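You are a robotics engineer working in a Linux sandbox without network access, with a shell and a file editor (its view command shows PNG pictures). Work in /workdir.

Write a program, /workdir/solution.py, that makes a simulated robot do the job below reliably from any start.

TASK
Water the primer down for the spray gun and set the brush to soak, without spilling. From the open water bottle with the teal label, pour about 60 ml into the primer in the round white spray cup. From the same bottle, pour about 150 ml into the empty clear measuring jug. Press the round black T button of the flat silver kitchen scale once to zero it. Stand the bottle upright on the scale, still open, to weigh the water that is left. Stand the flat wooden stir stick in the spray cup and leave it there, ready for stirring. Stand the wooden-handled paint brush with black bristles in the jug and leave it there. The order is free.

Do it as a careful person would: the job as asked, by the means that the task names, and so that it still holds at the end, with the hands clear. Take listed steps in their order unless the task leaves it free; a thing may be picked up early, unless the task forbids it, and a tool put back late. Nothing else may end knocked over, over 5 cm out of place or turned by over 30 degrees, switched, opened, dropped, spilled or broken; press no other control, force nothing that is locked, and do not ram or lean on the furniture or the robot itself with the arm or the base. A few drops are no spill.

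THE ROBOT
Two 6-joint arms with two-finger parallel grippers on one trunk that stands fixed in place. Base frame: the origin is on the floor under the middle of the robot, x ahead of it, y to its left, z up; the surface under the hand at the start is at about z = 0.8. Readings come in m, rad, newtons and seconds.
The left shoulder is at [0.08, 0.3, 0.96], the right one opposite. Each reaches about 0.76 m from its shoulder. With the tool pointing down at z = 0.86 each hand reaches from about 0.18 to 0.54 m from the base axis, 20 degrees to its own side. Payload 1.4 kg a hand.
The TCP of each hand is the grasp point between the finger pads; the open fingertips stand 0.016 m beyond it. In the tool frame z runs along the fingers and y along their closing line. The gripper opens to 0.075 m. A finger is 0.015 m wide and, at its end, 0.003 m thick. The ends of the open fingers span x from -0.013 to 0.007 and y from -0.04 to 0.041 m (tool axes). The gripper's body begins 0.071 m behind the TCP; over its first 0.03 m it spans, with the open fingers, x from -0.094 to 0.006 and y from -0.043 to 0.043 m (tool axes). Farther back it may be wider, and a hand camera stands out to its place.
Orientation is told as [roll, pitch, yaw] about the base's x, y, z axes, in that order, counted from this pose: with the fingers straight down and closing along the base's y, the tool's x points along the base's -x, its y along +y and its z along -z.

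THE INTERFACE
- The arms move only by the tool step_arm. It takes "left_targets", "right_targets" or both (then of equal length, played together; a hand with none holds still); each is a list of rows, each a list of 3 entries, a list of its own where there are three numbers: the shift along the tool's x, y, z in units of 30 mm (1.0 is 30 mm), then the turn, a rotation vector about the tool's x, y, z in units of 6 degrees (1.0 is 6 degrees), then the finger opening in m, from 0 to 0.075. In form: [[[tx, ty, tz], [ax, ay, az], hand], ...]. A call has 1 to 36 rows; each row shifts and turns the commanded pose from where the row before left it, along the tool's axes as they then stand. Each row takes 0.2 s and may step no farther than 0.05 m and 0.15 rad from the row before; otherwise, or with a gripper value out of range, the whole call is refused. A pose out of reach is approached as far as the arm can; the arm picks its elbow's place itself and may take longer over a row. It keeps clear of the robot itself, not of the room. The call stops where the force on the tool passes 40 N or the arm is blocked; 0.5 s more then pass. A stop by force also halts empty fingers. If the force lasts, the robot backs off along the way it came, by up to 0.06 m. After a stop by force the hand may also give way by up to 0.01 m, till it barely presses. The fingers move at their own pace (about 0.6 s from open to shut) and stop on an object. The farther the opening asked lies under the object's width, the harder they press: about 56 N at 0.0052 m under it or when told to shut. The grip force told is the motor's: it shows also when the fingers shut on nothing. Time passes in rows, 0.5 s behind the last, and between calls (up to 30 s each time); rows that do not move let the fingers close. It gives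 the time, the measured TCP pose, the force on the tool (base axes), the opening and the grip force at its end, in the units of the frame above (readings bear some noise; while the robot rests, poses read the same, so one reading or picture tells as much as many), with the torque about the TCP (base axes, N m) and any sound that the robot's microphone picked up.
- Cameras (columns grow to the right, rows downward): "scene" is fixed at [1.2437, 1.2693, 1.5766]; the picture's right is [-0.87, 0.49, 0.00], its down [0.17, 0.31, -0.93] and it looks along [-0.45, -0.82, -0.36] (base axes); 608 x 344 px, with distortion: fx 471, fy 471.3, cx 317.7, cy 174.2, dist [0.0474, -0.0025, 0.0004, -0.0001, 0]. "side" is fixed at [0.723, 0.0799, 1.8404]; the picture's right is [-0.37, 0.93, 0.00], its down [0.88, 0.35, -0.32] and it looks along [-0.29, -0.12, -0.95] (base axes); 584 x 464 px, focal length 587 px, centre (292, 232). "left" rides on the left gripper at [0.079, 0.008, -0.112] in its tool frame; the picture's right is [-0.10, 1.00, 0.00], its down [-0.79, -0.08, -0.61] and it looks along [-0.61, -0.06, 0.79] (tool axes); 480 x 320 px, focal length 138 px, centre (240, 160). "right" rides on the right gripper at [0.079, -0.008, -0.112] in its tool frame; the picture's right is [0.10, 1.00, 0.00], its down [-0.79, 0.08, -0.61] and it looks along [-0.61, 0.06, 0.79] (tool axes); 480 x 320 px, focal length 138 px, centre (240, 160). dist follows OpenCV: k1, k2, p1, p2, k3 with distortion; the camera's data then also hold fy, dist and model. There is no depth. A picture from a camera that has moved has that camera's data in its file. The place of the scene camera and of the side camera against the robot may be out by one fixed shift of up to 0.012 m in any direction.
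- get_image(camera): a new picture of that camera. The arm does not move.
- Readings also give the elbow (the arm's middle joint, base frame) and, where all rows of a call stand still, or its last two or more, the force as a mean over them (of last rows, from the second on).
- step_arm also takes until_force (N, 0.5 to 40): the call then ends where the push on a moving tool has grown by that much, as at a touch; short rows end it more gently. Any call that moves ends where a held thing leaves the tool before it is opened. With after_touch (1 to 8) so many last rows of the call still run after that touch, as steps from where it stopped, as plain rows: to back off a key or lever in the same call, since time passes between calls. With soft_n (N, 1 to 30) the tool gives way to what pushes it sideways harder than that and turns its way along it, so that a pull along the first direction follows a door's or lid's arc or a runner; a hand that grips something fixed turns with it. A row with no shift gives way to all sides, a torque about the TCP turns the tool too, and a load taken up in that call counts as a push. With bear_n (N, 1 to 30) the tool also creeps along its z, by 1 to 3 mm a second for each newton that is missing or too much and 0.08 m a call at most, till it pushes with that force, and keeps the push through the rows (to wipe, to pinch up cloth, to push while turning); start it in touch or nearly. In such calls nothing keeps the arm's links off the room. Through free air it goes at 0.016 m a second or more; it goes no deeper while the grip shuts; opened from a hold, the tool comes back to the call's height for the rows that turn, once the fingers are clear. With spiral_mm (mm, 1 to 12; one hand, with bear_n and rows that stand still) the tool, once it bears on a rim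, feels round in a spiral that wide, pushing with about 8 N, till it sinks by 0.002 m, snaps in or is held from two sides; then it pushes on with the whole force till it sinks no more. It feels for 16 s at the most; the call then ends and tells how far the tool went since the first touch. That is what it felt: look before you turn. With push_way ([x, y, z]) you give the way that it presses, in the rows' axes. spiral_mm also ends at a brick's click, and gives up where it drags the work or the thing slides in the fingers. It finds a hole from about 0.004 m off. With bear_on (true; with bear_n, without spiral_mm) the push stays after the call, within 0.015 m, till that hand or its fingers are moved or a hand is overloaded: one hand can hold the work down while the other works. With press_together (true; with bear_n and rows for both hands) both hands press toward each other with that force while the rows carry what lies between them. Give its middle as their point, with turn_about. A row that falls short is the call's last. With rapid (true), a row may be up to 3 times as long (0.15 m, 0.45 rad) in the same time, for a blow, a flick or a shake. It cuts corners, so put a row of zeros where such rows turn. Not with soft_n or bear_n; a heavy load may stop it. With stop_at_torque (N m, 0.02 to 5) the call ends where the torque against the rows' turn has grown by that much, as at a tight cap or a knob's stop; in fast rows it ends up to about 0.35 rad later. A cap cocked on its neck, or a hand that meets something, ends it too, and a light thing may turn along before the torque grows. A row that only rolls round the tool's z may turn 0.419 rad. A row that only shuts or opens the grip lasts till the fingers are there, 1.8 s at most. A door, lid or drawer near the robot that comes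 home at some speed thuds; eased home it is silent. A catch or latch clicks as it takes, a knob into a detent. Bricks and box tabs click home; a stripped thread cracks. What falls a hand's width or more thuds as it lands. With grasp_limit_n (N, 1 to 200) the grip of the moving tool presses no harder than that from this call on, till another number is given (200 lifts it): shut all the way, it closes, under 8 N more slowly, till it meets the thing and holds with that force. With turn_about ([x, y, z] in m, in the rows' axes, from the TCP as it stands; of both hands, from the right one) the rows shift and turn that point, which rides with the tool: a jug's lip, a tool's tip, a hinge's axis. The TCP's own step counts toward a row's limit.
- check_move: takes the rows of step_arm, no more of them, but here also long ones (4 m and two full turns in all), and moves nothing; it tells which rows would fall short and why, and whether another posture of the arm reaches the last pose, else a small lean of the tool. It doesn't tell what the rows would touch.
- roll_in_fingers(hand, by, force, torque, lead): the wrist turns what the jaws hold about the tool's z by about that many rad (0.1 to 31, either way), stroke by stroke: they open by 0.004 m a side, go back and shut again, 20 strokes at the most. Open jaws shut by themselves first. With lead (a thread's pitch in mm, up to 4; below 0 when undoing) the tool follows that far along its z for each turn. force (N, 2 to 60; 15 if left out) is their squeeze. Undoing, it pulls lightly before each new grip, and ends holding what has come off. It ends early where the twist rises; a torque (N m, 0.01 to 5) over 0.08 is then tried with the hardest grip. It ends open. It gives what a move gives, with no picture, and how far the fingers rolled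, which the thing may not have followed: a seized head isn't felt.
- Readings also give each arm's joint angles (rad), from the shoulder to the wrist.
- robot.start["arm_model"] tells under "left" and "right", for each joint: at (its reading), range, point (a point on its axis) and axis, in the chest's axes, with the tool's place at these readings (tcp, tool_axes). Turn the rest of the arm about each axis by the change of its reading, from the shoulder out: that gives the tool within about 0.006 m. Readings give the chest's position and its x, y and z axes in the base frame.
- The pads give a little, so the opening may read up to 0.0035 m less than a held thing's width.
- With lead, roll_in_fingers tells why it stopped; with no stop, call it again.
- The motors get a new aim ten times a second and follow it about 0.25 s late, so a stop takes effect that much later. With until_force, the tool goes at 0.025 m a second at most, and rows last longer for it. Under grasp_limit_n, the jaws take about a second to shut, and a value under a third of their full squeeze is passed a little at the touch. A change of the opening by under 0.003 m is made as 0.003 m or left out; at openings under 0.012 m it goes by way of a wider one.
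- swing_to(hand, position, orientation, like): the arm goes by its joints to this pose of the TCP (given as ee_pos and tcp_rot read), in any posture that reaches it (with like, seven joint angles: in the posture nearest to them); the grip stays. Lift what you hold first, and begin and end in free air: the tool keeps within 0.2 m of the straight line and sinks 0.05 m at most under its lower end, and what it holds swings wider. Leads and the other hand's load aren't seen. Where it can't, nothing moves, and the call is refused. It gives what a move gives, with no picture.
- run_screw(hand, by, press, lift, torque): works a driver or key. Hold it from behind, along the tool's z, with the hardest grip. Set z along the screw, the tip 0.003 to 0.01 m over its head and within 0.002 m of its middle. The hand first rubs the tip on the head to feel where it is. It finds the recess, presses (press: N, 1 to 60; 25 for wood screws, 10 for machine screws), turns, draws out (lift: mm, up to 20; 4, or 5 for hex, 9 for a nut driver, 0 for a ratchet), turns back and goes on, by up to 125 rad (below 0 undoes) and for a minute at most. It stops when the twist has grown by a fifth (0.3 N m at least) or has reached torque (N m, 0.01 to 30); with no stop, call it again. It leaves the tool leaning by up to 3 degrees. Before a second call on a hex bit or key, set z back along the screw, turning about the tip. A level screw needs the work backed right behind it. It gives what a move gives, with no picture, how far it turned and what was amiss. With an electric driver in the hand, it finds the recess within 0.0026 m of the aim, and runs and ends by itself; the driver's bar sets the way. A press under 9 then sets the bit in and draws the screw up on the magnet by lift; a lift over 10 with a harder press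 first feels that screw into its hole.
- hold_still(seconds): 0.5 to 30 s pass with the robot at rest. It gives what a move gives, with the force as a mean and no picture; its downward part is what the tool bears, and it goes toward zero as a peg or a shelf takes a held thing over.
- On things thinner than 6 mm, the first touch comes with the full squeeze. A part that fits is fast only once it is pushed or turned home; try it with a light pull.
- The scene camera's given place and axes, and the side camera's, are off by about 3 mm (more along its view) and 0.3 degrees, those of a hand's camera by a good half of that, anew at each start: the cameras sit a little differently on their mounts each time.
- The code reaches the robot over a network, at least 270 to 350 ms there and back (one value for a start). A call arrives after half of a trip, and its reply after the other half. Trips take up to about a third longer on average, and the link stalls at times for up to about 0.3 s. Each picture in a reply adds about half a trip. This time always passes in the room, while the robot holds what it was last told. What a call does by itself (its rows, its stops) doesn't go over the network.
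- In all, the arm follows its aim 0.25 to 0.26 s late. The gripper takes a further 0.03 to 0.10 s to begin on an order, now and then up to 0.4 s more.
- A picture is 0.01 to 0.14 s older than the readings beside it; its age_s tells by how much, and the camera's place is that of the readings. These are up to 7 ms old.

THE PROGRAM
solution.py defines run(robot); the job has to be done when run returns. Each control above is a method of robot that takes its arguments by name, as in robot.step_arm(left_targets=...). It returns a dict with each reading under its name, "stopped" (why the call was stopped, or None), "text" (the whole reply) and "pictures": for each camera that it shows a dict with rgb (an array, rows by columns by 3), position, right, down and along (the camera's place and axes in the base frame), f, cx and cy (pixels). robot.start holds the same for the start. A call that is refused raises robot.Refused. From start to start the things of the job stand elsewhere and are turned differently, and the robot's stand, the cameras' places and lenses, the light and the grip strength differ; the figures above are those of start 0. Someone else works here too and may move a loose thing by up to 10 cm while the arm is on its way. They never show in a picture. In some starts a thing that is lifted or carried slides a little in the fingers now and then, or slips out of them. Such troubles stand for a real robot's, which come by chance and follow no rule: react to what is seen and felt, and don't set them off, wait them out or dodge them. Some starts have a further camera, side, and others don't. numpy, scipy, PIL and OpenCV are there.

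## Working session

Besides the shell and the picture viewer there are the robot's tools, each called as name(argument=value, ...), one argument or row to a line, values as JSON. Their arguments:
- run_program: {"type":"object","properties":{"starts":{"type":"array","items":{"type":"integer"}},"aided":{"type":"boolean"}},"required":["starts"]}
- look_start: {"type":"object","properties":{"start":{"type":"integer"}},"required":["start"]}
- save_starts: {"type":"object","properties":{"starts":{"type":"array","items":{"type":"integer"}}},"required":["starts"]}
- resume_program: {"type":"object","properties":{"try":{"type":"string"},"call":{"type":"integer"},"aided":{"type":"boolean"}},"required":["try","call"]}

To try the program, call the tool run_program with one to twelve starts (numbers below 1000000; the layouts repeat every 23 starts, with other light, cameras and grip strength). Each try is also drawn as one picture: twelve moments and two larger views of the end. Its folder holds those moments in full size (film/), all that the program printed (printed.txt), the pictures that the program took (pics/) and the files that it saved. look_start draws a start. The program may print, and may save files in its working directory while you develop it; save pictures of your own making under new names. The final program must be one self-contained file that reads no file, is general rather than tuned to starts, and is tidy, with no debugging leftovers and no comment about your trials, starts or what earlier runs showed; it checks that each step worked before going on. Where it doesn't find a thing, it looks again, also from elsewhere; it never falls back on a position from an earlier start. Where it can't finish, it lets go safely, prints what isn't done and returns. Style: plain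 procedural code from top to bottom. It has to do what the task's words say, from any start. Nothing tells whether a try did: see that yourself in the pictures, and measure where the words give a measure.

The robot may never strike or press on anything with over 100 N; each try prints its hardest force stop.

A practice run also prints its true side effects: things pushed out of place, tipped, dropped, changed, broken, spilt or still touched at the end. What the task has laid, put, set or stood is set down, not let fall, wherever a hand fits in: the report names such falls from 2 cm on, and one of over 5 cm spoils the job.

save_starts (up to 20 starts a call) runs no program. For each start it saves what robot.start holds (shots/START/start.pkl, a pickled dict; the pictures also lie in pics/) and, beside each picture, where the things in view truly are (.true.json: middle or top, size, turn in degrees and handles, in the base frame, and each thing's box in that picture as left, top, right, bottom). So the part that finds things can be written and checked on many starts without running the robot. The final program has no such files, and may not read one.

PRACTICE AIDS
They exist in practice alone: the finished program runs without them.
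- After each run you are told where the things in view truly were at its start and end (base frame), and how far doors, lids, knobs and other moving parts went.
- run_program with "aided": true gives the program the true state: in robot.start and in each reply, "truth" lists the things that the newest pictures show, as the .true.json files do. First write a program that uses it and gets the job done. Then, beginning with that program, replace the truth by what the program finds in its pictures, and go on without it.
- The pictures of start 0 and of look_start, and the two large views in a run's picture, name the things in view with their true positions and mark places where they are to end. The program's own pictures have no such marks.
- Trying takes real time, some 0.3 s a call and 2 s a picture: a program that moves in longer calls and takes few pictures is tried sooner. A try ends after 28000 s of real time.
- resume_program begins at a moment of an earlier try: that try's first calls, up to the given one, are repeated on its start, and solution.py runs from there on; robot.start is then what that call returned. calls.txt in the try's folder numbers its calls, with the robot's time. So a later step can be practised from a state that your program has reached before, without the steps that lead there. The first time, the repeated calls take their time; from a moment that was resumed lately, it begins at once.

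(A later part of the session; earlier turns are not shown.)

```bash
cd /workdir && ls . dev runs tools src && cat mk.sh && wc -l src/*.py && cat src/a_head.py src/b_arm.py
```

```text
.:
__pycache__
all.py
dev
mk.sh
pics
runs
shots
solution.py
src
start0
tools
v

dev:
__pycache__
cam.py
ctl.py
kin.py
reg.py
resume.py
tail.py

runs:
003_start0
006_start3
007_start3
008_start1
008_start116
008_start24
008_start47
008_start70
008_start93
009_start11
010_start1
011_start0
011_start1
012_start0
013_start0
014_start0
015_start0
016_start0
016_start13
017_start13
017_start14
017_start20
017_start21
017_start22
017_start6
018_start13
019_start13

src:
a_head.py
b_arm.py
c_see.py
d_reg.py
e_find.py
f_plan.py
g_task.py

tools:
a1.py
a2.py
a3.py
a4.py
a5.py
a6.py
a7.py
a8.py
a9.py
b1.py
b2.py
b3.py
b4.py
b5.py
b6.py
b7.py
dry.py
env.py
j1.py
j2.py
j3.py
j4.py
j5.py
j6.py
k1.py
k2.py
lp.py
mont.py
o1.py
p1.py
p2.py
prep.py
qerr.py
r1.py
r2.py
r3.py
r4.py
r5.py
r6.py
sub.py
summ.py
t1.py
t2.py
t3.py
t4.py
t5.py
t6.py
#!/bin/sh
cd /workdir
if [ "$1" = final ]; then cat src/*.py > solution.py; else cat src/*.py dev/tail.py > solution.py; fi
python -m py_compile solution.py && wc -l solution.py
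   77 src/a_head.py
  153 src/b_arm.py
  272 src/c_see.py
   96 src/d_reg.py
  105 src/e_find.py
  152 src/f_plan.py
  533 src/g_task.py
 1388 total
"""Water the primer down, fill the jug, weigh the bottle, stand the stick and the brush.

The things are found by fitting their known outlines to the pictures. The kitchen scale
measures the pours: the bottle is weighed before and after each one, and topped up from below.
Poses are 4 x 4 matrices in the base frame; a thing's own frame has its origin under its middle.
"""
import cv2
import numpy as np
from scipy.ndimage import distance_transform_edt, gaussian_filter1d
from scipy.spatial.transform import Rotation

TABLE = 0.8
HANDS = ("left", "right")
DEG = np.pi / 180
UP = np.array([0, 0, 1.0])
S = {}  # what is known of the robot and the room during one run


class Trouble(Exception):
    """A step could not be done."""


# ---------------------------------------------------------------- poses

def stack(*parts):
    return np.stack(np.broadcast_arrays(*parts), -1).astype(float)


def shift(x=0.0, y=0.0, z=0.0):
    offset = stack(x, y, z)
    T = np.tile(np.eye(4), offset.shape[:-1] + (1, 1))
    T[..., :3, 3] = offset
    return T


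def turn(x=0.0, y=0.0, z=0.0):
    vector = stack(x, y, z)
    T = np.tile(np.eye(4), vector.shape[:-1] + (1, 1))
    T[..., :3, :3] = Rotation.from_rotvec(vector.reshape(-1, 3)).as_matrix().reshape(vector.shape + (3,))
    return T


def twist(d):
    """The pose for three shifts and a rotation vector."""
    d = np.moveaxis(np.asarray(d, float), -1, 0)
    return shift(*d[:3]) @ turn(*d[3:])


def untwist(T):
    return np.r_[T[:3, 3], Rotation.from_matrix(T[:3, :3]).as_rotvec()]


inv = np.linalg.inv


def norm(v):
    return np.linalg.norm(v, axis=-1)


def carry(T, points):
    """Points given in the frame T, in the frame that T is given in."""
    return np.asarray(points) @ np.swapaxes(T[..., :3, :3], -1, -2) + T[..., None, :3, 3]


def heading(T):
    return np.arctan2(T[1, 0], T[0, 0])


def aim(yaw, pitch):
    """The tool pointing towards yaw, pitch below the horizon, with its camera underneath."""
    return turn(z=yaw) @ turn(y=np.pi / 2 + np.asarray(pitch))


def between(A, B, parts):
    return A @ twist(np.multiply.outer(parts, untwist(inv(A) @ B)))




# ---------------------------------------------------------------- the arms

SHOULDER = {"left": (.06, .3, .96), "right": (.06, -.3, .96)}
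OFFSET, UPPER, FORE, WRIST, CROOK = .02, .264, .2522, .0738, .2402
HUB = np.array([-.0427, 0, -.167])  # where the last two axes cross, in the tool's frame
LOW = np.array([-2.5, -1.536, .24, -1.536, -1.536, -2.059])
HIGH = np.array([2.5, 2.059, 3.054, 1.536, 1.536, 2.059])
STIFFNESS = np.array([80, 78, 85, 10, 10, 10])  # N m per rad
FRICTION = np.array([4, 13, 10, 12, 6, 5]) / 1000  # how far each joint trails its command
DOWN = np.diag([-1.0, 1, -1, 1])
WIDE, TIP = .075, .016


def links(hand, q):
    """The frames of upper arm, forearm, wrist and tool at these joint angles."""
    pan, lift, elbow, bend, side, roll = np.moveaxis(q, -1, 0)
    upper = shift(*SHOULDER[hand]) @ turn(z=pan) @ shift(x=OFFSET) @ turn(y=lift)
    fore = upper @ shift(z=UPPER) @ turn(y=elbow - CROOK)
    wrist = fore @ shift(z=FORE) @ turn(y=bend + CROOK)
    return upper, fore, wrist, wrist @ shift(z=WRIST) @ turn(x=-side) @ turn(z=roll) @ shift(*-HUB)


def solve(hand, T):
    """The joint angles for a tool pose; beyond reach the elbow's falls below its range."""
    hub = T[..., :3, 3] + T[..., :3, :3] @ HUB - SHOULDER[hand]
    pan = np.arctan2(hub[..., 1], hub[..., 0])
    axes = turn(z=-pan) @ T
    slope = (np.arctan2(axes[..., 0, 2], axes[..., 2, 2]) + 1) % (2 * np.pi) - 1
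    axes = turn(y=-slope) @ axes
    out = np.hypot(hub[..., 0], hub[..., 1]) - OFFSET - WRIST * np.sin(slope)
    up = hub[..., 2] - WRIST * np.cos(slope)
    cosine = (out ** 2 + up ** 2 - UPPER ** 2 - FORE ** 2) / (2 * UPPER * FORE)
    elbow = np.arccos(np.clip(cosine, -1, 1))
    lift = np.arctan2(out, up) - np.arctan2(FORE * np.sin(elbow), UPPER + FORE * np.cos(elbow))
    return stack(pan, lift, elbow + CROOK - np.maximum(cosine - 1, 0), slope - lift - elbow - CROOK,
                 np.arctan2(axes[..., 1, 2], axes[..., 2, 2]), np.arctan2(-axes[..., 0, 1], axes[..., 0, 0]))


def reading(hand):
    T = shift(*S["last"][hand + "_ee_pos"])
    T[:3, :3] = Rotation.from_euler("xyz", S["last"][hand + "_tcp_rot"]).as_matrix()
    return T @ DOWN


def tool(hand, q=None):
    """Where the tool really is, now or at the motors' angles q, by what the cameras have shown."""
    q = solve(hand, reading(hand)) if q is None else q
    return shift(*S[hand]["offset"]) @ links(hand, q + S[hand]["skew"])[-1]


def target(hand):
    return tool(hand, S[hand]["q"])


def angles(hand, T):
    return solve(hand, shift(*-S[hand]["offset"]) @ T) - S[hand]["skew"]


def opening(hand):
    return S["last"][hand + "_opening"]


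def beads(start, end, radius, count):
    """A row of spheres, each as x, y, z and radius."""
    return np.c_[np.linspace(start, end, count), np.full(count, radius)]


def placed(T, spheres):
    centres = carry(T, spheres[:, :3])
    return np.concatenate([centres, np.broadcast_to(spheres[:, 3:], centres.shape[:-1] + (1,))], -1)


def gripper(gap):
    """Spheres that fill the fingers, their rack, the motor and the camera."""
    parts = [beads((-.043, 0, -.1), (-.043, 0, -.17), .031, 3), beads((0, 0, -.12), (.07, 0, -.12), .013, 4),
             beads((.084, -.008, -.12), (.084, .008, -.12), .018, 2)]
    for side in (-1, 0, 1):
        parts.append(beads((-.08, .03 * side, -.072), (-.008, .03 * side, -.072), .017, 4))
    for side in (-1, 1):
        corner = side * (gap / 2 + .023)
        parts.append(beads((-.085, corner, -.054), (.006, corner, -.054), .007, 4))
        for part, count in ((.04, 3), (.2, 3), (.4, 4), (.62, 4), (.88, 4)):
            radius = .003 + .011 * part
            y, z = side * (gap / 2 + radius), TIP - .071 * part
            parts.append(beads((-.012 - .088 * part + radius, y, z), (.008 - radius, y, z), radius, count))
    return np.vstack(parts)


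def body(hand, T, gap):
    """Spheres that fill an arm whose tool is at T."""
    upper, fore, wrist, _ = links(hand, solve(hand, T))
    return np.concatenate([
        placed(upper, beads((0, 0, 0), (0, 0, UPPER), .04, 6)),
        placed(fore, beads((-.055, 0, .02), (0, 0, FORE), .044, 6)),
        placed(wrist, beads((0, 0, WRIST), (-.075, 0, WRIST), .042, 3)),
        placed(T, gripper(gap))], -2)


def lead(hand, q):
    """How far the command has to be ahead of the joints, for their friction and the load's sag."""
    arm = S[hand]
    centre = arm["grip"] @ (0, 0, .07, 1)
    heights = links(hand, q + 1e-4 * np.eye(7)[:, :6])[-1][:, 2] @ centre
    return arm["way"] * FRICTION + (heights[:6] - heights[6]) / 1e-4 * arm["load"] / STIFFNESS


def adopt(hand):
    """Take the arm's command to be where it stands."""
    arm = S[hand]
    arm["q"] = solve(hand, reading(hand))
    arm["command"] = links(hand, arm["q"] + lead(hand, arm["q"]))[-1]


def follow(hand, path, gap=None, load=None, **options):
    """Play joint angles, one row each, while the load borne changes evenly to the one given."""
    arm, rows = S[hand], []
    if (path < LOW - .02).any() or (path > HIGH + .02).any():
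        raise Trouble("the arm cannot reach there")
    arm["gap"] = arm["gap"] if gap is None else gap
    loads = np.linspace(arm["load"], arm["load"] if load is None else load, len(path) + 1)[1:]
    for q, arm["load"] in zip(path, loads):
        arm["way"] = np.clip(arm["way"] + np.clip((q - arm["q"]) / .003, -.7, .7), -1, 1)
        arm["q"] = q
        step = untwist(inv(arm["command"]) @ links(hand, np.clip(q + lead(hand, q), LOW + .003, HIGH - .003))[-1])
        count = int(max(norm(step[:3]) / .048, norm(step[3:]) / .145)) + 1
        step /= count
        arm["command"] = arm["command"] @ np.linalg.matrix_power(twist(step), count)
        rows += count * [[(step[:3] / .03).tolist(), (step[3:] / (6 * DEG)).tolist(), float(arm["gap"])]]
    for first in range(0, len(rows), 36):
        S["last"] = S["robot"].step_arm(**{hand + "_targets": rows[first:first + 36]}, **options)
        if S["last"]["stopped"]:
            adopt(hand)
            raise Trouble("the arm was stopped: " + S["last"]["stopped"])


def paced(hand, path, speed):
    """Rows along a path of joint angles, easing in and out; speed is in metres per row."""
    steps = np.diff(links(hand, path)[-1], axis=0)
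    run = np.r_[0, np.cumsum(np.maximum(norm(steps[:, :3, 3]), .3 * norm(steps[:, :3, :3]).max(1)) + 1e-9)]
    part = np.linspace(0, 1, int(1.5 * run[-1] / speed) + 4)[1:]
    return stack(*(np.interp(run[-1] * part ** 2 * (3 - 2 * part), run, joint) for joint in path.T))


def glide(hand, goal, speed=.015, **options):
    """Move the tool in a straight line."""
    line = between(target(hand), goal, np.linspace(0, 1, 20))
    follow(hand, paced(hand, angles(hand, line), speed), **options)


def stay(hand, rows, **options):
    follow(hand, np.tile(S[hand]["q"], (rows, 1)), **options)
```

```bash
cd /workdir && cat src/c_see.py src/d_reg.py
```

```text
# ---------------------------------------------------------------- the things' shapes

# Round things as (height, radius), flat ones as (place along the length, half width).
PROFILE = {
    "bottle": np.array([[0, .026], [.008, .0305], [.04, .0305], [.058, .028], [.076, .0305], [.125, .0305],
                        [.14, .030], [.155, .0268], [.17, .0195], [.181, .013], [.199, .013]]),
    "cup": np.array([[0, .048], [.006, .058], [.016, .0635], [.032, .0655], [.055, .0635], [.075, .058],
                     [.092, .050], [.105, .040], [.11, .038], [.119, .038]]),
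    "jug": np.array([[0, .047], [.004, .049], [.145, .059]]),
    "stick": np.array([[-.1525, .014], [-.125, .014], [-.09, .0105], [-.055, .014], [.017, .014], [.1525, .014]]),
    "brush": np.array([[-.11, .005], [-.1, .0125], [-.08, .015], [-.06, .013], [-.035, .0095], [-.02, .012],
                       [0, .02], [.014, .0245], [.052, .0255], [.11, .0255]]),
}
ROUND = ("bottle", "cup", "jug")
THICK = {"stick": .0035, "brush": .016, "scale": .018}
LABEL = (.075, .12)
CUP_MOUTH = .031
DISPLAY, BUTTON, PAN = (0, -.086, .018), (.055, -.086, .020), (0, .018, .018)


def edge(points, look, gap=.006):
    """Probes along a line: place, direction, inward direction, and how the inside differs.

    look weighs (brighter, warmer, greener, any contrast); seen from above, the inside is on the left.
    """
    points = np.asarray(points, float)
    run = np.r_[0, np.cumsum(norm(np.diff(points, axis=0)))]
    knots = np.linspace(0, run[-1], max(2, round(run[-1] / gap)) + 1)
    ends = stack(*(np.interp(knots, run, axis) for axis in points.T))
    way = np.diff(ends, axis=0)
    inward = np.cross(UP, way)
    return np.c_[(ends[1:] + ends[:-1]) / 2, way, inward, np.tile(look, (len(way), 1))]


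def ring(radius, z, look, x=0, y=0, arc=(0, 2 * np.pi), gap=.005):
    a = np.linspace(*arc, 60)
    return edge(stack(x + radius * np.cos(a), y + radius * np.sin(a), z), look, gap=gap)


def box(x, y, half_x, half_y, z, look, gap=.006):
    corners = np.array([[-1, -1], [1, -1], [1, 1], [-1, 1], [-1, -1]]) * (half_x, half_y) + (x, y)
    return np.vstack([edge(stack(*corners[i:i + 2].T, z), look, gap=gap) for i in range(4)])


def flanks(profile, z, look):
    """Both long sides of a stretch of a flat thing."""
    x, half = profile.T
    return np.vstack([edge(stack(x, -half, z), look), edge(stack(x, half, z)[::-1], look)])


def silhouette(profile, eye, low, high, look):
    """The outline of a round thing between two heights, seen from eye in its own frame."""
    z = np.arange(low + .002, high, .004)
    below, radius, above = (np.interp(z + dz, *profile.T) for dz in (-.002, 0, .002))
    slope = (above - below) / .004
    cosine = (radius + slope * (eye[2] - z)) / (np.hypot(*eye[:2]) + 1e-9)
    z, radius, slope, cosine = (v[abs(cosine) < .98] for v in (z, radius, slope, cosine))
    probes = []
    for side in (-1, 1):
        a = np.arctan2(eye[1], eye[0]) + side * np.arccos(cosine)
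        place = stack(radius * np.cos(a), radius * np.sin(a), z)
        inward = stack(-np.cos(a), -np.sin(a), slope)
        way = np.cross(inward, place - eye)
        size = .004 / np.sqrt(1 - cosine ** 2) / norm(way)
        probes.append(np.c_[place, way * size[:, None], inward * .004, np.tile(look, (len(z), 1))])
    return np.vstack(probes)


def outline(name, eye=None):
    """The edges of a thing; without an eye, the level ones that show from above."""
    profile = PROFILE.get(name)
    if name == "stick":
        z, white = THICK[name], (.7, -.3, 0, 0)
        parts = [flanks(profile[:5], z, (.4, 0, 0, .6)), flanks(profile[4:], z, white),
                 edge([(.1525, -.014, z), (.1525, .014, z)], (1.4, -.6, 0, 0), gap=.004),
                 edge([(.017, .014, z), (.017, -.014, z)], (0, -1.5, 0, 0), gap=.004),
                 edge([(-.1525, .014, z), (-.1525, -.014, z)], (.8, 0, 0, 1.2), gap=.004)]
    elif name == "brush":
        z = .011
        parts = [flanks(profile[:8], z, (0, .2, 0, .8)), flanks(profile[7:9], z, (0, -.3, 0, .7)),
                 flanks(profile[8:], z, (-1, 0, 0, 0)),
                 edge([(.11, -.025, z), (.11, .025, z)], (-1, 0, 0, 0)),
                 edge([(.052, .025, z), (.052, -.025, z)], (-1, 0, 0, 0)),
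                 edge([(.014, .024, z), (.014, -.024, z)], (0, -1.5, 0, 0))]
    elif name == "scale":
        z = THICK[name]
        sides = box(0, 0, .085, .11, z, (0, 0, 0, .6), gap=.01)
        parts = [sides[(abs(sides[:, 0]) < .07) | (abs(sides[:, 1]) < .095)],
                 box(*DISPLAY[:2], .03, .012, z, (0, 0, 1, 0)),
                 ring(.009, z + .001, (-1.5, 0, 0, 0), *BUTTON[:2], gap=.004)]
    elif name == "cup":
        white = (.5, -.3, 0, .2)
        parts = [ring(CUP_MOUTH, .119, (-.6, 0, 0, .4))]
        if eye is None:
            parts.append(ring(.0655, .035, white))
        else:
            far = np.arctan2(eye[1], eye[0]) + np.pi
            parts += [silhouette(profile, eye, 0, .119, white), ring(.038, .119, white, arc=(far - 1.4, far + 1.4)),
                      ring(.061, .01, white, arc=(far + 2.2, far + 4.1))]
    elif name == "jug":
        parts = [ring(.059, .145, (-.5, 0, 0, .5)), ring(.046, .003, (.3, 0, 0, .4))]
        if eye is not None:
            parts.append(silhouette(profile, eye, .004, .145, (-.2, 0, 0, .8)))
    else:
        teal, clear = (0, -1.3, .4, .3), (-.2, -.3, 0, .5)
        if eye is None:
            parts = [ring(.031, z, (-.4, -.6, 0, 0)) for z in (.06, .12)] + [ring(.0135, .19, (0, 0, 0, .5))]
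        else:
            near = np.arctan2(eye[1], eye[0])
            if norm(eye) < .5:  # from close by, the glancing light eats the outermost rim
                profile = profile - (0, .0018)
            parts = [silhouette(profile, eye, *LABEL, teal), silhouette(profile, eye, .004, LABEL[0], clear),
                     silhouette(profile, eye, LABEL[1], .199, clear), ring(.013, .199, (0, 0, 0, .7), gap=.004),
                     ring(.028, .003, clear, arc=(near - 1.4, near + 1.4))]
            for z, way in zip(LABEL, (1, -1)):
                band = ring(.0305, z, teal, arc=(near - 1.2, near + 1.2))
                band[:, 6:9] = (0, 0, .004 * way)
                parts.append(band)
    return np.vstack(parts)


# ---------------------------------------------------------------- pictures

def blur(image, sigma):
    return cv2.GaussianBlur(image, (0, 0), sigma)


def pixels(view, points, T=None):
    """Where points show in a picture; those behind the camera land far outside it."""
    T = view["T"] if T is None else T
    x, y, z = np.moveaxis((points - T[:3, 3]) @ T[:3, :3], -1, 0)
    x, y = x / np.maximum(z, 1e-4), y / np.maximum(z, 1e-4)
    if "dist" in view:
        k1, k2, p1, p2, k3 = view["dist"]
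        r2 = np.minimum(x * x + y * y, 2)
        k = 1 + r2 * (k1 + r2 * (k2 + r2 * k3))
        x, y = x * k + 2 * p1 * x * y + p2 * (r2 + 2 * x * x), y * k + p1 * (r2 + 2 * y * y) + 2 * p2 * x * y
    uv = stack(view["f"] * x + view["cx"] - .5, view.get("fy", view["f"]) * y + view["cy"] - .5)
    return np.clip(uv, -9999, 9999)


def sample(image, uv):
    """The image's values at the pixels uv (rows by columns by 2), zero outside it."""
    return cv2.remap(image, np.ascontiguousarray(uv, np.float32), None, cv2.INTER_LINEAR)


def in_picture(view, uv):
    rows, columns = view["rgb"].shape[:2]
    return (uv[..., 0] > 1) & (uv[..., 0] < columns - 2) & (uv[..., 1] > 1) & (uv[..., 1] < rows - 2)


def contrasts(rgb, sigma=.9):
    """Locally normalised gradients: of brightness, warmth and greenness, and one without sign."""
    r, g, b = np.moveaxis(blur(np.log(rgb.astype(np.float32) + 10), sigma), -1, 0)
    fields, unsigned = [], 0
    for channel, weight in (((r + g + b) / 3, .8), (r - b, .5), (g - (r + b) / 2, 0)):
        gy, gx = np.gradient(channel)
        power = gx * gx + gy * gy
        size = np.sqrt(.6 * power + blur(power, 3) + 2 * np.median(power[power > 0]))
        gx, gy = gx / size, gy / size
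        fields += [gx, gy]
        unsigned = unsigned + weight * np.stack([gx * gx - gy * gy, 2 * gx * gy])
    return np.dstack(fields + list(unsigned))


def wanted(normal, look):
    """The weights of the contrast fields for edges with these inward normals and looks."""
    x, y = normal[..., 0], normal[..., 1]
    return np.repeat(look, 2, -1) * stack(x, y, x, y, x, y, x * x - y * y, 2 * x * y)


def hidden(view, points):
    """Which points lie behind the robot or what it holds."""
    spheres = np.vstack([view["robot"], *view["loads"]])
    centre, radius = spheres[:, :3] - view["T"][:3, 3], spheres[:, 3]
    rays = points - view["T"][:3, 3]
    along = rays @ centre.T / norm(rays)[:, None]
    across = norm(centre) ** 2 - along ** 2
    return ((across < (radius + .002) ** 2) & (along > .03) & (along < norm(rays)[:, None])).any(1)


REACH, GRAIN = 30, .5  # how far and how finely, in pixels, an edge is sought across its line


def edge_scores(view, probes, T, frame):
    """For each visible probe: its score across the edge, its weight, and its motion with frame."""
    if "contrasts" not in view:
        view["contrasts"] = contrasts(view["rgb"])
    place, ahead, inside = (carry(T, probes[:, :3] + d) for d in (0, probes[:, 3:6], probes[:, 6:9]))
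    uv = pixels(view, place)
    way = pixels(view, ahead) - uv
    normal = way[:, ::-1] * (1, -1) / (norm(way)[:, None] + 1e-9)
    normal *= np.sign(((pixels(view, inside) - uv) * normal).sum(1))[:, None]
    weight = np.minimum(norm(way) / 4, 1) * (in_picture(view, uv) & ~hidden(view, place))
    nudged = pixels(view, carry(frame @ twist(1e-4 * np.eye(6)) @ inv(frame), place))
    motion = ((nudged - uv) * normal).sum(-1).T / 1e-4
    across = uv[:, None] + np.arange(-REACH, REACH + GRAIN, GRAIN)[:, None] * normal[:, None]
    fields = np.dstack([sample(view["contrasts"][..., i:i + 4].copy(), across) for i in (0, 4)])
    score = (fields * wanted(normal, probes[:, 9:])[:, None]).sum(-1) * weight[:, None]
    seen = weight > 0
    return score[seen], (weight * abs(probes[:, 9:]).sum(1))[seen], motion[seen]


def fit(views, name, guess, spread, frame=None):
    """Move a thing from its guessed pose till its edges lie on those in the views.

    spread is how far the guess may be off, as shifts and turns of frame (the thing's own by default).
    Gives the pose, how well the edges match (up to about 1), and how much of them was in view.
    """
    frame = guess if frame is None else frame
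    spread, rng = np.asarray(spread, float), np.random.default_rng(0)
    best, width = np.zeros(6), np.eye(6)
    for _ in range(3):
        moved = frame @ twist(best * spread)
        T = moved @ inv(frame) @ guess
        parts = [edge_scores(v, outline(name, (inv(T) @ v["T"])[:3, 3]), T, moved) for v in views]
        score, weight, motion = (np.concatenate(p) for p in zip(*parts))
        if weight.sum() < 3:
            return guess, 0.0, 0.0
        motion, origin, index = motion * spread / GRAIN, best, np.arange(len(score))
        for _ in range(4):
            tries = np.vstack([best, rng.multivariate_normal(best, width, 1500)])
            offsets = (tries - origin) @ motion.T
            smooth = gaussian_filter1d(score, max(.5, .15 * np.median(offsets.std(0))), axis=1)
            column = np.clip(offsets + REACH / GRAIN, 0, score.shape[1] - 1.001)
            low, part = column.astype(int), column % 1
            match = (smooth[index, low] * (1 - part) + smooth[index, low + 1] * part).sum(1)
            order = np.argsort((tries ** 2).sum(1) / 2 - match)
            best = tries[order[:5]].mean(0)
            away = tries[order[:60]] - best
            width = away.T @ away / len(away) + 1e-5 * np.eye(6)
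    return frame @ twist(best * spread) @ inv(frame) @ guess, match[order[0]] / weight.sum(), weight.sum()


CELL = .002
BENCH = stack(*np.meshgrid(np.arange(.16, 1.04, CELL), np.arange(-.66, .7, CELL)), TABLE)


def candidates(view, name, count, allowed):
    """The likeliest poses of a thing on the allowed cells of the bench, from one picture."""
    probes, margin, maps = outline(name), 80, {}
    levels = {}
    for z in np.unique(probes[:, 2].round(2)):
        uv = pixels(view, BENCH + (0, 0, z))
        seen = cv2.erode(in_picture(view, uv).astype(np.uint8), np.ones((7, 7)))
        fields = contrasts(sample(view["rgb"], uv), 1.2) * seen[..., None]
        levels[z] = np.pad(fields, ((margin, margin), (margin, margin), (0, 0)))
    yaws = np.zeros(1) if name in ROUND else np.arange(0, 360, 2.5) * DEG
    rows, columns = BENCH.shape[:2]
    total = np.zeros((len(yaws),) + BENCH[::2, ::2].shape[:2], np.float32)
    for k, yaw in enumerate(yaws):
        cells = (carry(turn(z=yaw), probes[:, :3]) / CELL).round().astype(int) + margin
        ways = ((np.arctan2(probes[:, 7], probes[:, 6]) + yaw) / (20 * DEG)).round() % 18
        for probe, (column, row, _), way in zip(probes, cells, ways):
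            key = (probe[2].round(2), way, *probe[9:])
            if key not in maps:
                normal = np.array([np.cos(way * 20 * DEG), np.sin(way * 20 * DEG)])
                maps[key] = levels[key[0]] @ wanted(normal, probe[9:]).astype(np.float32)
            total[k] += maps[key][row:row + rows:2, column:column + columns:2]
    best, poses = np.where(allowed[::2, ::2], total.max(0), -1e9), []
    for _ in range(count):
        row, column = np.unravel_index(best.argmax(), best.shape)
        poses.append(shift(*BENCH[2 * row, 2 * column]) @ turn(z=yaws[total[:, row, column].argmax()]))
        best[max(row - 4, 0):row + 5, max(column - 4, 0):column + 5] = -1e9
    return poses


def on_bench(name, size):
    """The spread of a thing that lies or stands level."""
    return (size, size, 0, 0, 0, 0 if name in ROUND else 6 * size)




# ---------------------------------------------------------------- setting the cameras right

def view_of(camera, picture):
    """A picture with its camera's corrected pose and the robot as it stands."""
    T = shift(*picture["position"])
    T[:3, :3] = Rotation.from_matrix(stack(picture["right"], picture["down"], picture["along"])).as_matrix()
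    correction = tool(camera) @ inv(reading(camera)) if camera in HANDS else S["fixed"][camera]
    robot = np.vstack([body(hand, tool(hand), opening(hand)) for hand in HANDS])
    loads = [placed(tool(hand), load_of(hand)) for hand in HANDS if S[hand]["holds"]]
    return {**picture, "T": correction @ T, "robot": robot, "loads": loads}


def look(camera):
    return view_of(camera, S["robot"].get_image(camera=camera)["pictures"][camera])


def flatten(view, T):
    """The bench's brightness as a camera at T shows it, and where that is of use."""
    grey = view["rgb"].astype(np.float32).mean(2)
    if "plain" not in view:
        rows, columns = np.mgrid[2:len(grey):4, 2:len(grey.T):4]
        far = 3 * stack((columns - view["cx"]) / view["f"], (rows - view["cy"]) / view["f"], 1)
        free = ~hidden(view, carry(view["T"], far.reshape(-1, 3))).reshape(rows.shape)
        free = cv2.erode(cv2.resize(free.astype(np.uint8), grey.shape[::-1]), np.ones((9, 9)))
        lit = (grey > np.median(grey) / 3) & (grey < 252)
        view["plain"] = cv2.erode(free * lit, np.ones((3, 3)), borderValue=0)
    uv, depth = pixels(view, BENCH, T), (BENCH - T[:3, 3]) @ T[:3, 2]
    sharp = depth ** 2 < .008 * view["f"] * (T[2, 3] - TABLE)
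    return sample(blur(np.log(grey + 8), .5), uv), (sample(view["plain"], uv) * sharp).astype(np.float32)


def pattern(brightness, use, sigma):
    """The bench's grain at one scale, evened out for contrast."""
    def mean(image, width):
        return blur(image * use, width) / (blur(use, width) + 1e-4)
    band = mean(brightness, sigma) - mean(brightness, 3 * sigma)
    return np.clip(band / np.sqrt(mean(band ** 2, 5 * sigma) + .006 ** 2), -1.6, 1.6) * use


def register(view, pivot, reach, swing):
    """The correction that lays a picture's bench on the reference picture's, and how well it does.

    The camera may be shifted by about reach and turned about pivot by about swing.
    """
    rng, spread = np.random.default_rng(0), np.repeat([reach, swing], 3)
    best, match = np.zeros(6), 0.0

    def correction(d):
        return shift(*pivot) @ twist(d * spread) @ shift(*-pivot)

    for sigma in (3, 2, 1.2):
        T = correction(best) @ view["T"]
        brightness, use = flatten(view, T)
        shared = np.flatnonzero(use * S["bench"][1])
        if len(shared) < 1500:
            return np.eye(4), 0.0
        odds = 1 / norm(BENCH.reshape(-1, 3)[shared] - T[:3, 3])
        chosen = rng.choice(shared, min(len(shared) // 2, 8000), replace=False, p=odds / odds.sum())
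        points, seen = BENCH.reshape(-1, 3)[chosen], pattern(brightness, use, sigma)
        known = pattern(*S["bench"], sigma).ravel()[chosen]

        def shown(d, count=None):
            rays = carry(T @ inv(correction(d) @ view["T"]), points[:count]) - T[:3, 3]
            spots = T[:2, 3] + rays[..., :2] * (TABLE - T[2, 3]) / np.minimum(rays[..., 2:], -1e-3)
            return sample(seen, (spots - BENCH[0, 0, :2]) / CELL)

        starts, results = best[None], []
        if sigma == 3:
            starts = rng.normal(0, .7, (3000, 6))
            starts = starts[np.argsort(shown(starts, 700) @ -known[:700])[:6]]
        nudge = np.diag(np.repeat([.0005, .002], 3) / spread)
        for d in starts:
            for _ in range(10):
                values = shown(d + np.vstack([np.zeros(6), nudge, -nudge]))
                miss, slope = values[0] - known, (values[1:7] - values[7:]) / (2 * nudge.diagonal()[:, None])
                weighted = slope * (values[0] != 0) / (1 + (miss / .7) ** 2) ** 2 * .12 / sigma ** 2
                d = d - np.linalg.solve(weighted @ slope.T + np.eye(6), 1.5 * weighted @ miss + d)
            results.append((values[0] @ known / (norm(values[0]) * norm(known) + 1e-9), d))
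        match, best = max(results, key=lambda result: result[0])
    return correction(best), match


def calibrate(hand, view, read):
    """Learn from a hand's picture of the bench how its wrist and its place differ from the reading, read."""
    arm, q = S[hand], solve(hand, read)
    T = tool(hand, q)
    correction, match = register(view, T[:3, 3], *((.007, .012) if arm["sure"] else (.008, .07)))
    if match > .17:
        T, view["T"] = correction @ T, correction @ view["T"]
        view["robot"] = placed(correction, view["robot"])
        bend, side, roll = Rotation.from_matrix((inv(links(hand, q)[1]) @ T)[:3, :3]).as_euler("YXZ")
        arm["skew"] = np.r_[q[:3], bend - CROOK, -side, roll] - q
        arm["offset"], arm["sure"] = (T - links(hand, q + arm["skew"])[-1])[:3, 3], True
    return match > .17
```

```bash
cd /workdir && cat src/e_find.py src/f_plan.py
```

```text
# ---------------------------------------------------------------- finding the things

SURE = {"scale": .45, "bottle": .3, "cup": .36, "jug": .22, "stick": .6, "brush": .42}  # least match


def holder(name):
    return next((hand for hand in HANDS if S[hand]["holds"] == name), None)


def fixed_views():
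    return [look(camera) for camera in S["fixed"]]


def over_pan(T):
    x, y, _ = (inv(S["things"]["scale"]) @ T)[:3, 3] - PAN
    return max(abs(x), abs(y)) < .055


def seek(views, name, known=None):
    """Search for a thing within the arms' reach, or round its known pose; gives its pose and match."""
    found = (None, 0.0)
    allowed = np.min([norm(BENCH - SHOULDER[hand]) for hand in HANDS], 0) < (.84 if name in ROUND else .68)
    if known is not None:
        allowed &= norm(BENCH - known[:3, 3]) < .16
    for view in views:
        for guess in candidates(view, name, 3, allowed):
            if name == "bottle" and "scale" in S["things"] and over_pan(guess):
                guess = shift(z=PAN[2]) @ guess
            pose, match, seen = fit(views, name, guess, on_bench(name, .005))
            if seen > 30 and match > found[1]:
                found = (pose, match)
        if found[1] > SURE[name]:
            break
    return found


def survey(views):
    """Bring the places of the things that stand about up to date; gives those that have moved."""
    moved = []
    for name in SURE:
        if name in S["filled"] or holder(name):
            continue
        known, match = S["things"].get(name), 0.0
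        if known is not None:
            pose, match, seen = fit(views, name, known, on_bench(name, .004))
            if seen < 40:
                S["match"][name] = 0.0
                continue
        if match < max(SURE[name], .88 * S["match"].get(name, 0)):
            other, better = seek(views, name, known)
            if better > max(SURE[name], match + .04):
                pose, match = other, better
        S["match"][name] = match
        if match >= SURE[name]:
            S["things"][name] = pose
            if known is None or norm(pose[:3, 3] - known[:3, 3]) > .018:
                moved.append(name)
    return moved


# The display's signs as pen strokes: x and y by turns, in half millimetres, 22 to a digit.
STROKES = {
    "0": [11, 2, 5, 4, 4, 13, 6, 23, 11, 25, 16, 23, 18, 13, 17, 4, 11, 2],
    "1": [5, 6, 11, 2, 13, 2, 12, 25, 5, 25, 19, 25],
    "2": [4, 6, 6, 3, 11, 2, 16, 3, 17, 8, 16, 12, 7, 19, 3, 25, 19, 25],
    "3": [4, 5, 7, 3, 11, 2, 16, 3, 18, 7, 14, 13, 9, 13, 14, 13, 18, 18, 18, 23, 11, 25, 6, 24, 4, 21],
    "4": [15, 25, 16, 2, 14, 2, 1, 19, 20, 19],
    "5": [17, 2, 5, 2, 5, 13, 11, 11, 17, 13, 19, 18, 16, 24, 11, 25, 6, 24, 4, 22],
    "6": [17, 4, 12, 2, 6, 4, 3, 13, 5, 23, 11, 25, 17, 23, 18, 17, 15, 12, 11, 12, 5, 14],
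    "7": [4, 2, 18, 2, 12, 12, 10, 18, 9, 25],
    "8": [11, 13, 6, 11, 4, 6, 7, 2, 15, 3, 18, 6, 16, 11, 5, 15, 3, 21, 6, 24, 11, 26, 17, 24, 18, 20, 17, 15, 11, 13],
    "9": [4, 23, 10, 25, 16, 23, 19, 14, 16, 4, 11, 2, 5, 4, 4, 10, 6, 15, 11, 16, 17, 12],
    "g": [30, 11, 21, 8, 16, 10, 14, 17, 17, 24, 23, 25, 30, 21, 29, 8, 29, 28, 28, 32, 22, 34, 16, 32],
}


def numeral(grams):
    """How the scale's display shows a number of grams, at a quarter of a millimetre a pixel."""
    image, text = np.zeros((88, 216), np.float32), f"{grams}g"
    zoom = 2.03 if grams > 99 else 2.2
    for place, sign in enumerate(text):
        points = np.reshape(STROKES[sign], (-1, 2)) + (22 * place - 11 * len(text) - 6, -18)
        cv2.polylines(image, [np.int32(8 * (zoom * points + (106, 44)))], False, 1, 7, shift=3)
    return -blur(image, 3)


def read_display(view, scale):
    """The grams on the display of the scale at this pose, or None where they are not plain."""
    x, y = np.meshgrid(np.arange(-.04, .04, .00025), np.arange(.018, -.018, -.00025))
    grey = sample(view["rgb"], pixels(view, carry(scale, stack(x, y, 0) + DISPLAY))).mean(2).astype(np.float32)
    grey /= blur(cv2.dilate(grey, np.ones((25, 25))), 6) + 1
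    numerals = [numeral(grams) for grams in range(600)]
    best = max(numerals, key=lambda image: cv2.matchTemplate(grey, image, cv2.TM_CCOEFF_NORMED).max())
    column, row = cv2.minMaxLoc(cv2.matchTemplate(grey, best, cv2.TM_CCOEFF_NORMED))[3]
    try:
        _, warp = cv2.findTransformECC(best, grey, np.float32([[1, 0, column], [0, 1, row]]), cv2.MOTION_AFFINE)
    except cv2.error:
        return None
    text = cv2.warpAffine(grey, warp, best.shape[::-1], flags=cv2.INTER_LINEAR | cv2.WARP_INVERSE_MAP)
    matches = np.array([np.corrcoef(text.ravel(), image.ravel())[0, 1] for image in numerals])
    grams = int(matches.argmax())
    rival = matches[abs(np.arange(600) - grams) > 3].max()
    return grams if matches[grams] > max(.88, rival + .008) else None


# ---------------------------------------------------------------- keeping clear

def distance_table(profile):
    """The distance from a round thing, for each millimetre of radius and height."""
    radius, z = np.mgrid[:300, :400] / 1000
    inside = (z <= profile[-1, 0]) & (radius <= np.interp(z, *profile.T))
    return (distance_transform_edt(~inside) - distance_transform_edt(inside)) / 1000


TABLES = {name: distance_table(PROFILE[name]) for name in ROUND}
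# A vessel with all the room that a flat thing may take while it leans in it.
FILLED = {"jug": distance_table(np.vstack([PROFILE["jug"], [[.17, .085], [.225, .06]]])),
          "cup": distance_table(np.vstack([PROFILE["cup"], [[.28, .1], [.31, .06]]]))}
COLLAR = distance_table(np.array([[.135, .098], [.137, .07], [.145, .07]]))  # where the jug's handle may be
HALF = {"scale": (.085, .11), "stick": (.1525, .014), "brush": (.11, .0255)}


def room(name, spheres, table=None):
    """How far the nearest of some spheres stays from a thing."""
    x, y, z = np.moveaxis(carry(inv(S["things"][name]), spheres[..., :3]), -1, 0)
    if name in ROUND:
        if table is None:
            table = FILLED[name] if name in S["filled"].values() else TABLES[name]
        gaps = table[np.minimum(1000 * np.hypot(x, y), 299).astype(int), np.clip(1000 * z, 0, 399).astype(int)]
    else:
        middle = THICK[name] / 2
        gaps = norm(np.maximum(stack(abs(x) - HALF[name][0], abs(y) - HALF[name][1], abs(z - middle) - middle), 0))
    return (gaps - spheres[..., 3]).min(-1)


def filling(name):
    """Spheres that fill a thing that can be carried."""
    place, radius = PROFILE[name].T
    along = np.linspace(place[0] + .7 * radius[0], place[-1] - .7 * radius[-1], 12)
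    size = np.interp(along, place, radius)
    return stack(0, 0, along, size) if name in ROUND else stack(along, 0, THICK[name] / 2, size)


FORBIDDEN = 100


def crowding(spare):
    """A cost that is zero above 1 and forbidding below 0."""
    return np.maximum(1 - spare, 0) ** 2 + FORBIDDEN * (spare < 0) * (1 - spare)


def nearness(spheres, skip):
    """The cost of spheres that come near the bench or the things on it, other than those in skip."""
    gaps = [room(name, spheres) for name in S["things"] if name not in skip]
    if "bench" not in skip:
        gaps.append((spheres[..., 2] - spheres[..., 3]).min(-1) - TABLE)
    cost = 4 * crowding((np.array(gaps) - .002) / .03).sum(0)
    if "jug" in S["things"] and "jug" not in skip:
        cost = cost + 2 * np.maximum(1 - room("jug", spheres, COLLAR) / .02, 0) ** 2
    return cost


def risk(hand, T, gap, skip=(), load=None):
    """The cost of tool poses: joints near their limits, the arm or its load (spheres) near things."""
    spheres = body(hand, T, gap)
    if load is not None:
        spheres = np.concatenate([spheres, placed(T, load)], -2)
    q = np.stack([angles(hand, T), solve(hand, shift(*-S["origin"]) @ T)])  # as the motors and as the links lie
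    spare = np.minimum(q - LOW, HIGH - q) / (.2, .2, .6, .2, .2, .2)
    spare[..., 2] *= abs(spare[..., 2])  # the reach to spare goes with the square of the elbow's bend
    return 3 * crowding(np.minimum(spare[0] - .03, spare[1] - .15)).sum(-1) + nearness(spheres, skip)


def cheapest(cost, *ranges, count=250):
    """The values within their ranges that cost least, by a narrowing random search, and that cost."""
    rng, (low, high) = np.random.default_rng(0), np.transpose(ranges)
    tries = np.vstack([(low + high) / 2, rng.uniform(low, high, (2 * count, len(low)))])
    for width in (.15, .1, .06, .035, .02, 0):
        costs = cost(*tries.T)
        elite = tries[np.argsort(costs)[:8]]
        tries = elite[np.arange(count) % 8] + rng.normal(size=(count, len(low))) * width * (high - low)
        tries = np.vstack([elite[:1], np.clip(tries, low, high)])
    return elite[0], costs.min()


def plan(what, cost, *ranges, **options):
    values, least = cheapest(cost, *ranges, **options)
    if least >= FORBIDDEN:
        raise Trouble("no room to " + what)
    return values


def load_of(hand):
    """The spheres of what a hand holds, in the tool's frame."""
    return placed(S[hand]["grip"], filling(S[hand]["holds"])) if S[hand]["holds"] else None


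def tilt_of(T):
    return np.arccos(np.clip(T[..., 2, 2], -1, 1))


def travel(hand, goal, gap=None):
    """Go through free air to a pose, bending the way round what stands in it."""
    arm = S[hand]
    start, end, part = arm["q"], angles(hand, goal), np.linspace(0, 1, 21)[:, None]
    waves = np.sin(np.pi * part * (1, 2, 3)) / (1, 2, 4)

    def ways(*bends):
        return start + part * (end - start) + waves @ stack(*bends).reshape(-1, 3, 6)

    def cost(*bends):
        T = tool(hand, ways(*bends))
        total = risk(hand, T[:, 1:-1], arm["gap"], (arm["holds"],), load_of(hand)).sum(1)
        if arm["holds"] == "bottle":
            tilt = tilt_of(T @ arm["grip"])
            total += crowding((np.maximum(tilt[:, 0], tilt[:, -1]) - tilt.max(1)) / .1 + 1)
        return total + (stack(*bends) ** 2).sum(-1)

    bends = np.zeros(18)
    if cost(*bends[:, None])[0] > .3:
        bends = plan("move the arm", cost, *18 * [(-.6, .6)], count=120)
    follow(hand, paced(hand, ways(*bends)[0], .025 if arm["holds"] else .04), gap)


def park(hand):
    """Take a hand out of the cameras' way."""
    arm, side = S[hand], 1 if hand == "left" else -1
    if arm["holds"]:
        pose = shift(.45, side * .45, 1.1) @ aim(side * .4, .2)
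    else:
        pose = shift(.29, side * .45, 1.05) @ aim(side * .6, 1.0)
    if norm(untwist(inv(pose) @ tool(hand))) < .1:
        return
    travel(hand, pose)
    command = arm["command"]
    S["last"] = S["robot"].swing_to(
        hand=hand, position=command[:3, 3].tolist(), like=list(S["last"][hand + "_joint angles"]),
        orientation=Rotation.from_matrix((command @ DOWN)[:3, :3]).as_euler("xyz").tolist())


def back_off(hand):
    """Draw a hand clear of what it was working at: an empty one backwards, a laden one upwards."""
    arm, start = S[hand], target(hand)

    def pose(back, up):
        return shift(z=up) @ start @ shift(z=-back)

    def cost(back, up):
        part = np.linspace(.25, 1, 4)[:, None]
        T = pose(part * back, part * up)
        return risk(hand, T, arm["gap"], (arm["holds"],), load_of(hand)).sum(0) + 10 * (back + up)

    way, _ = cheapest(cost, (0, 0 if arm["holds"] else .1), (0, .2))
    if way.sum() > .005:
        glide(hand, pose(*way))
```

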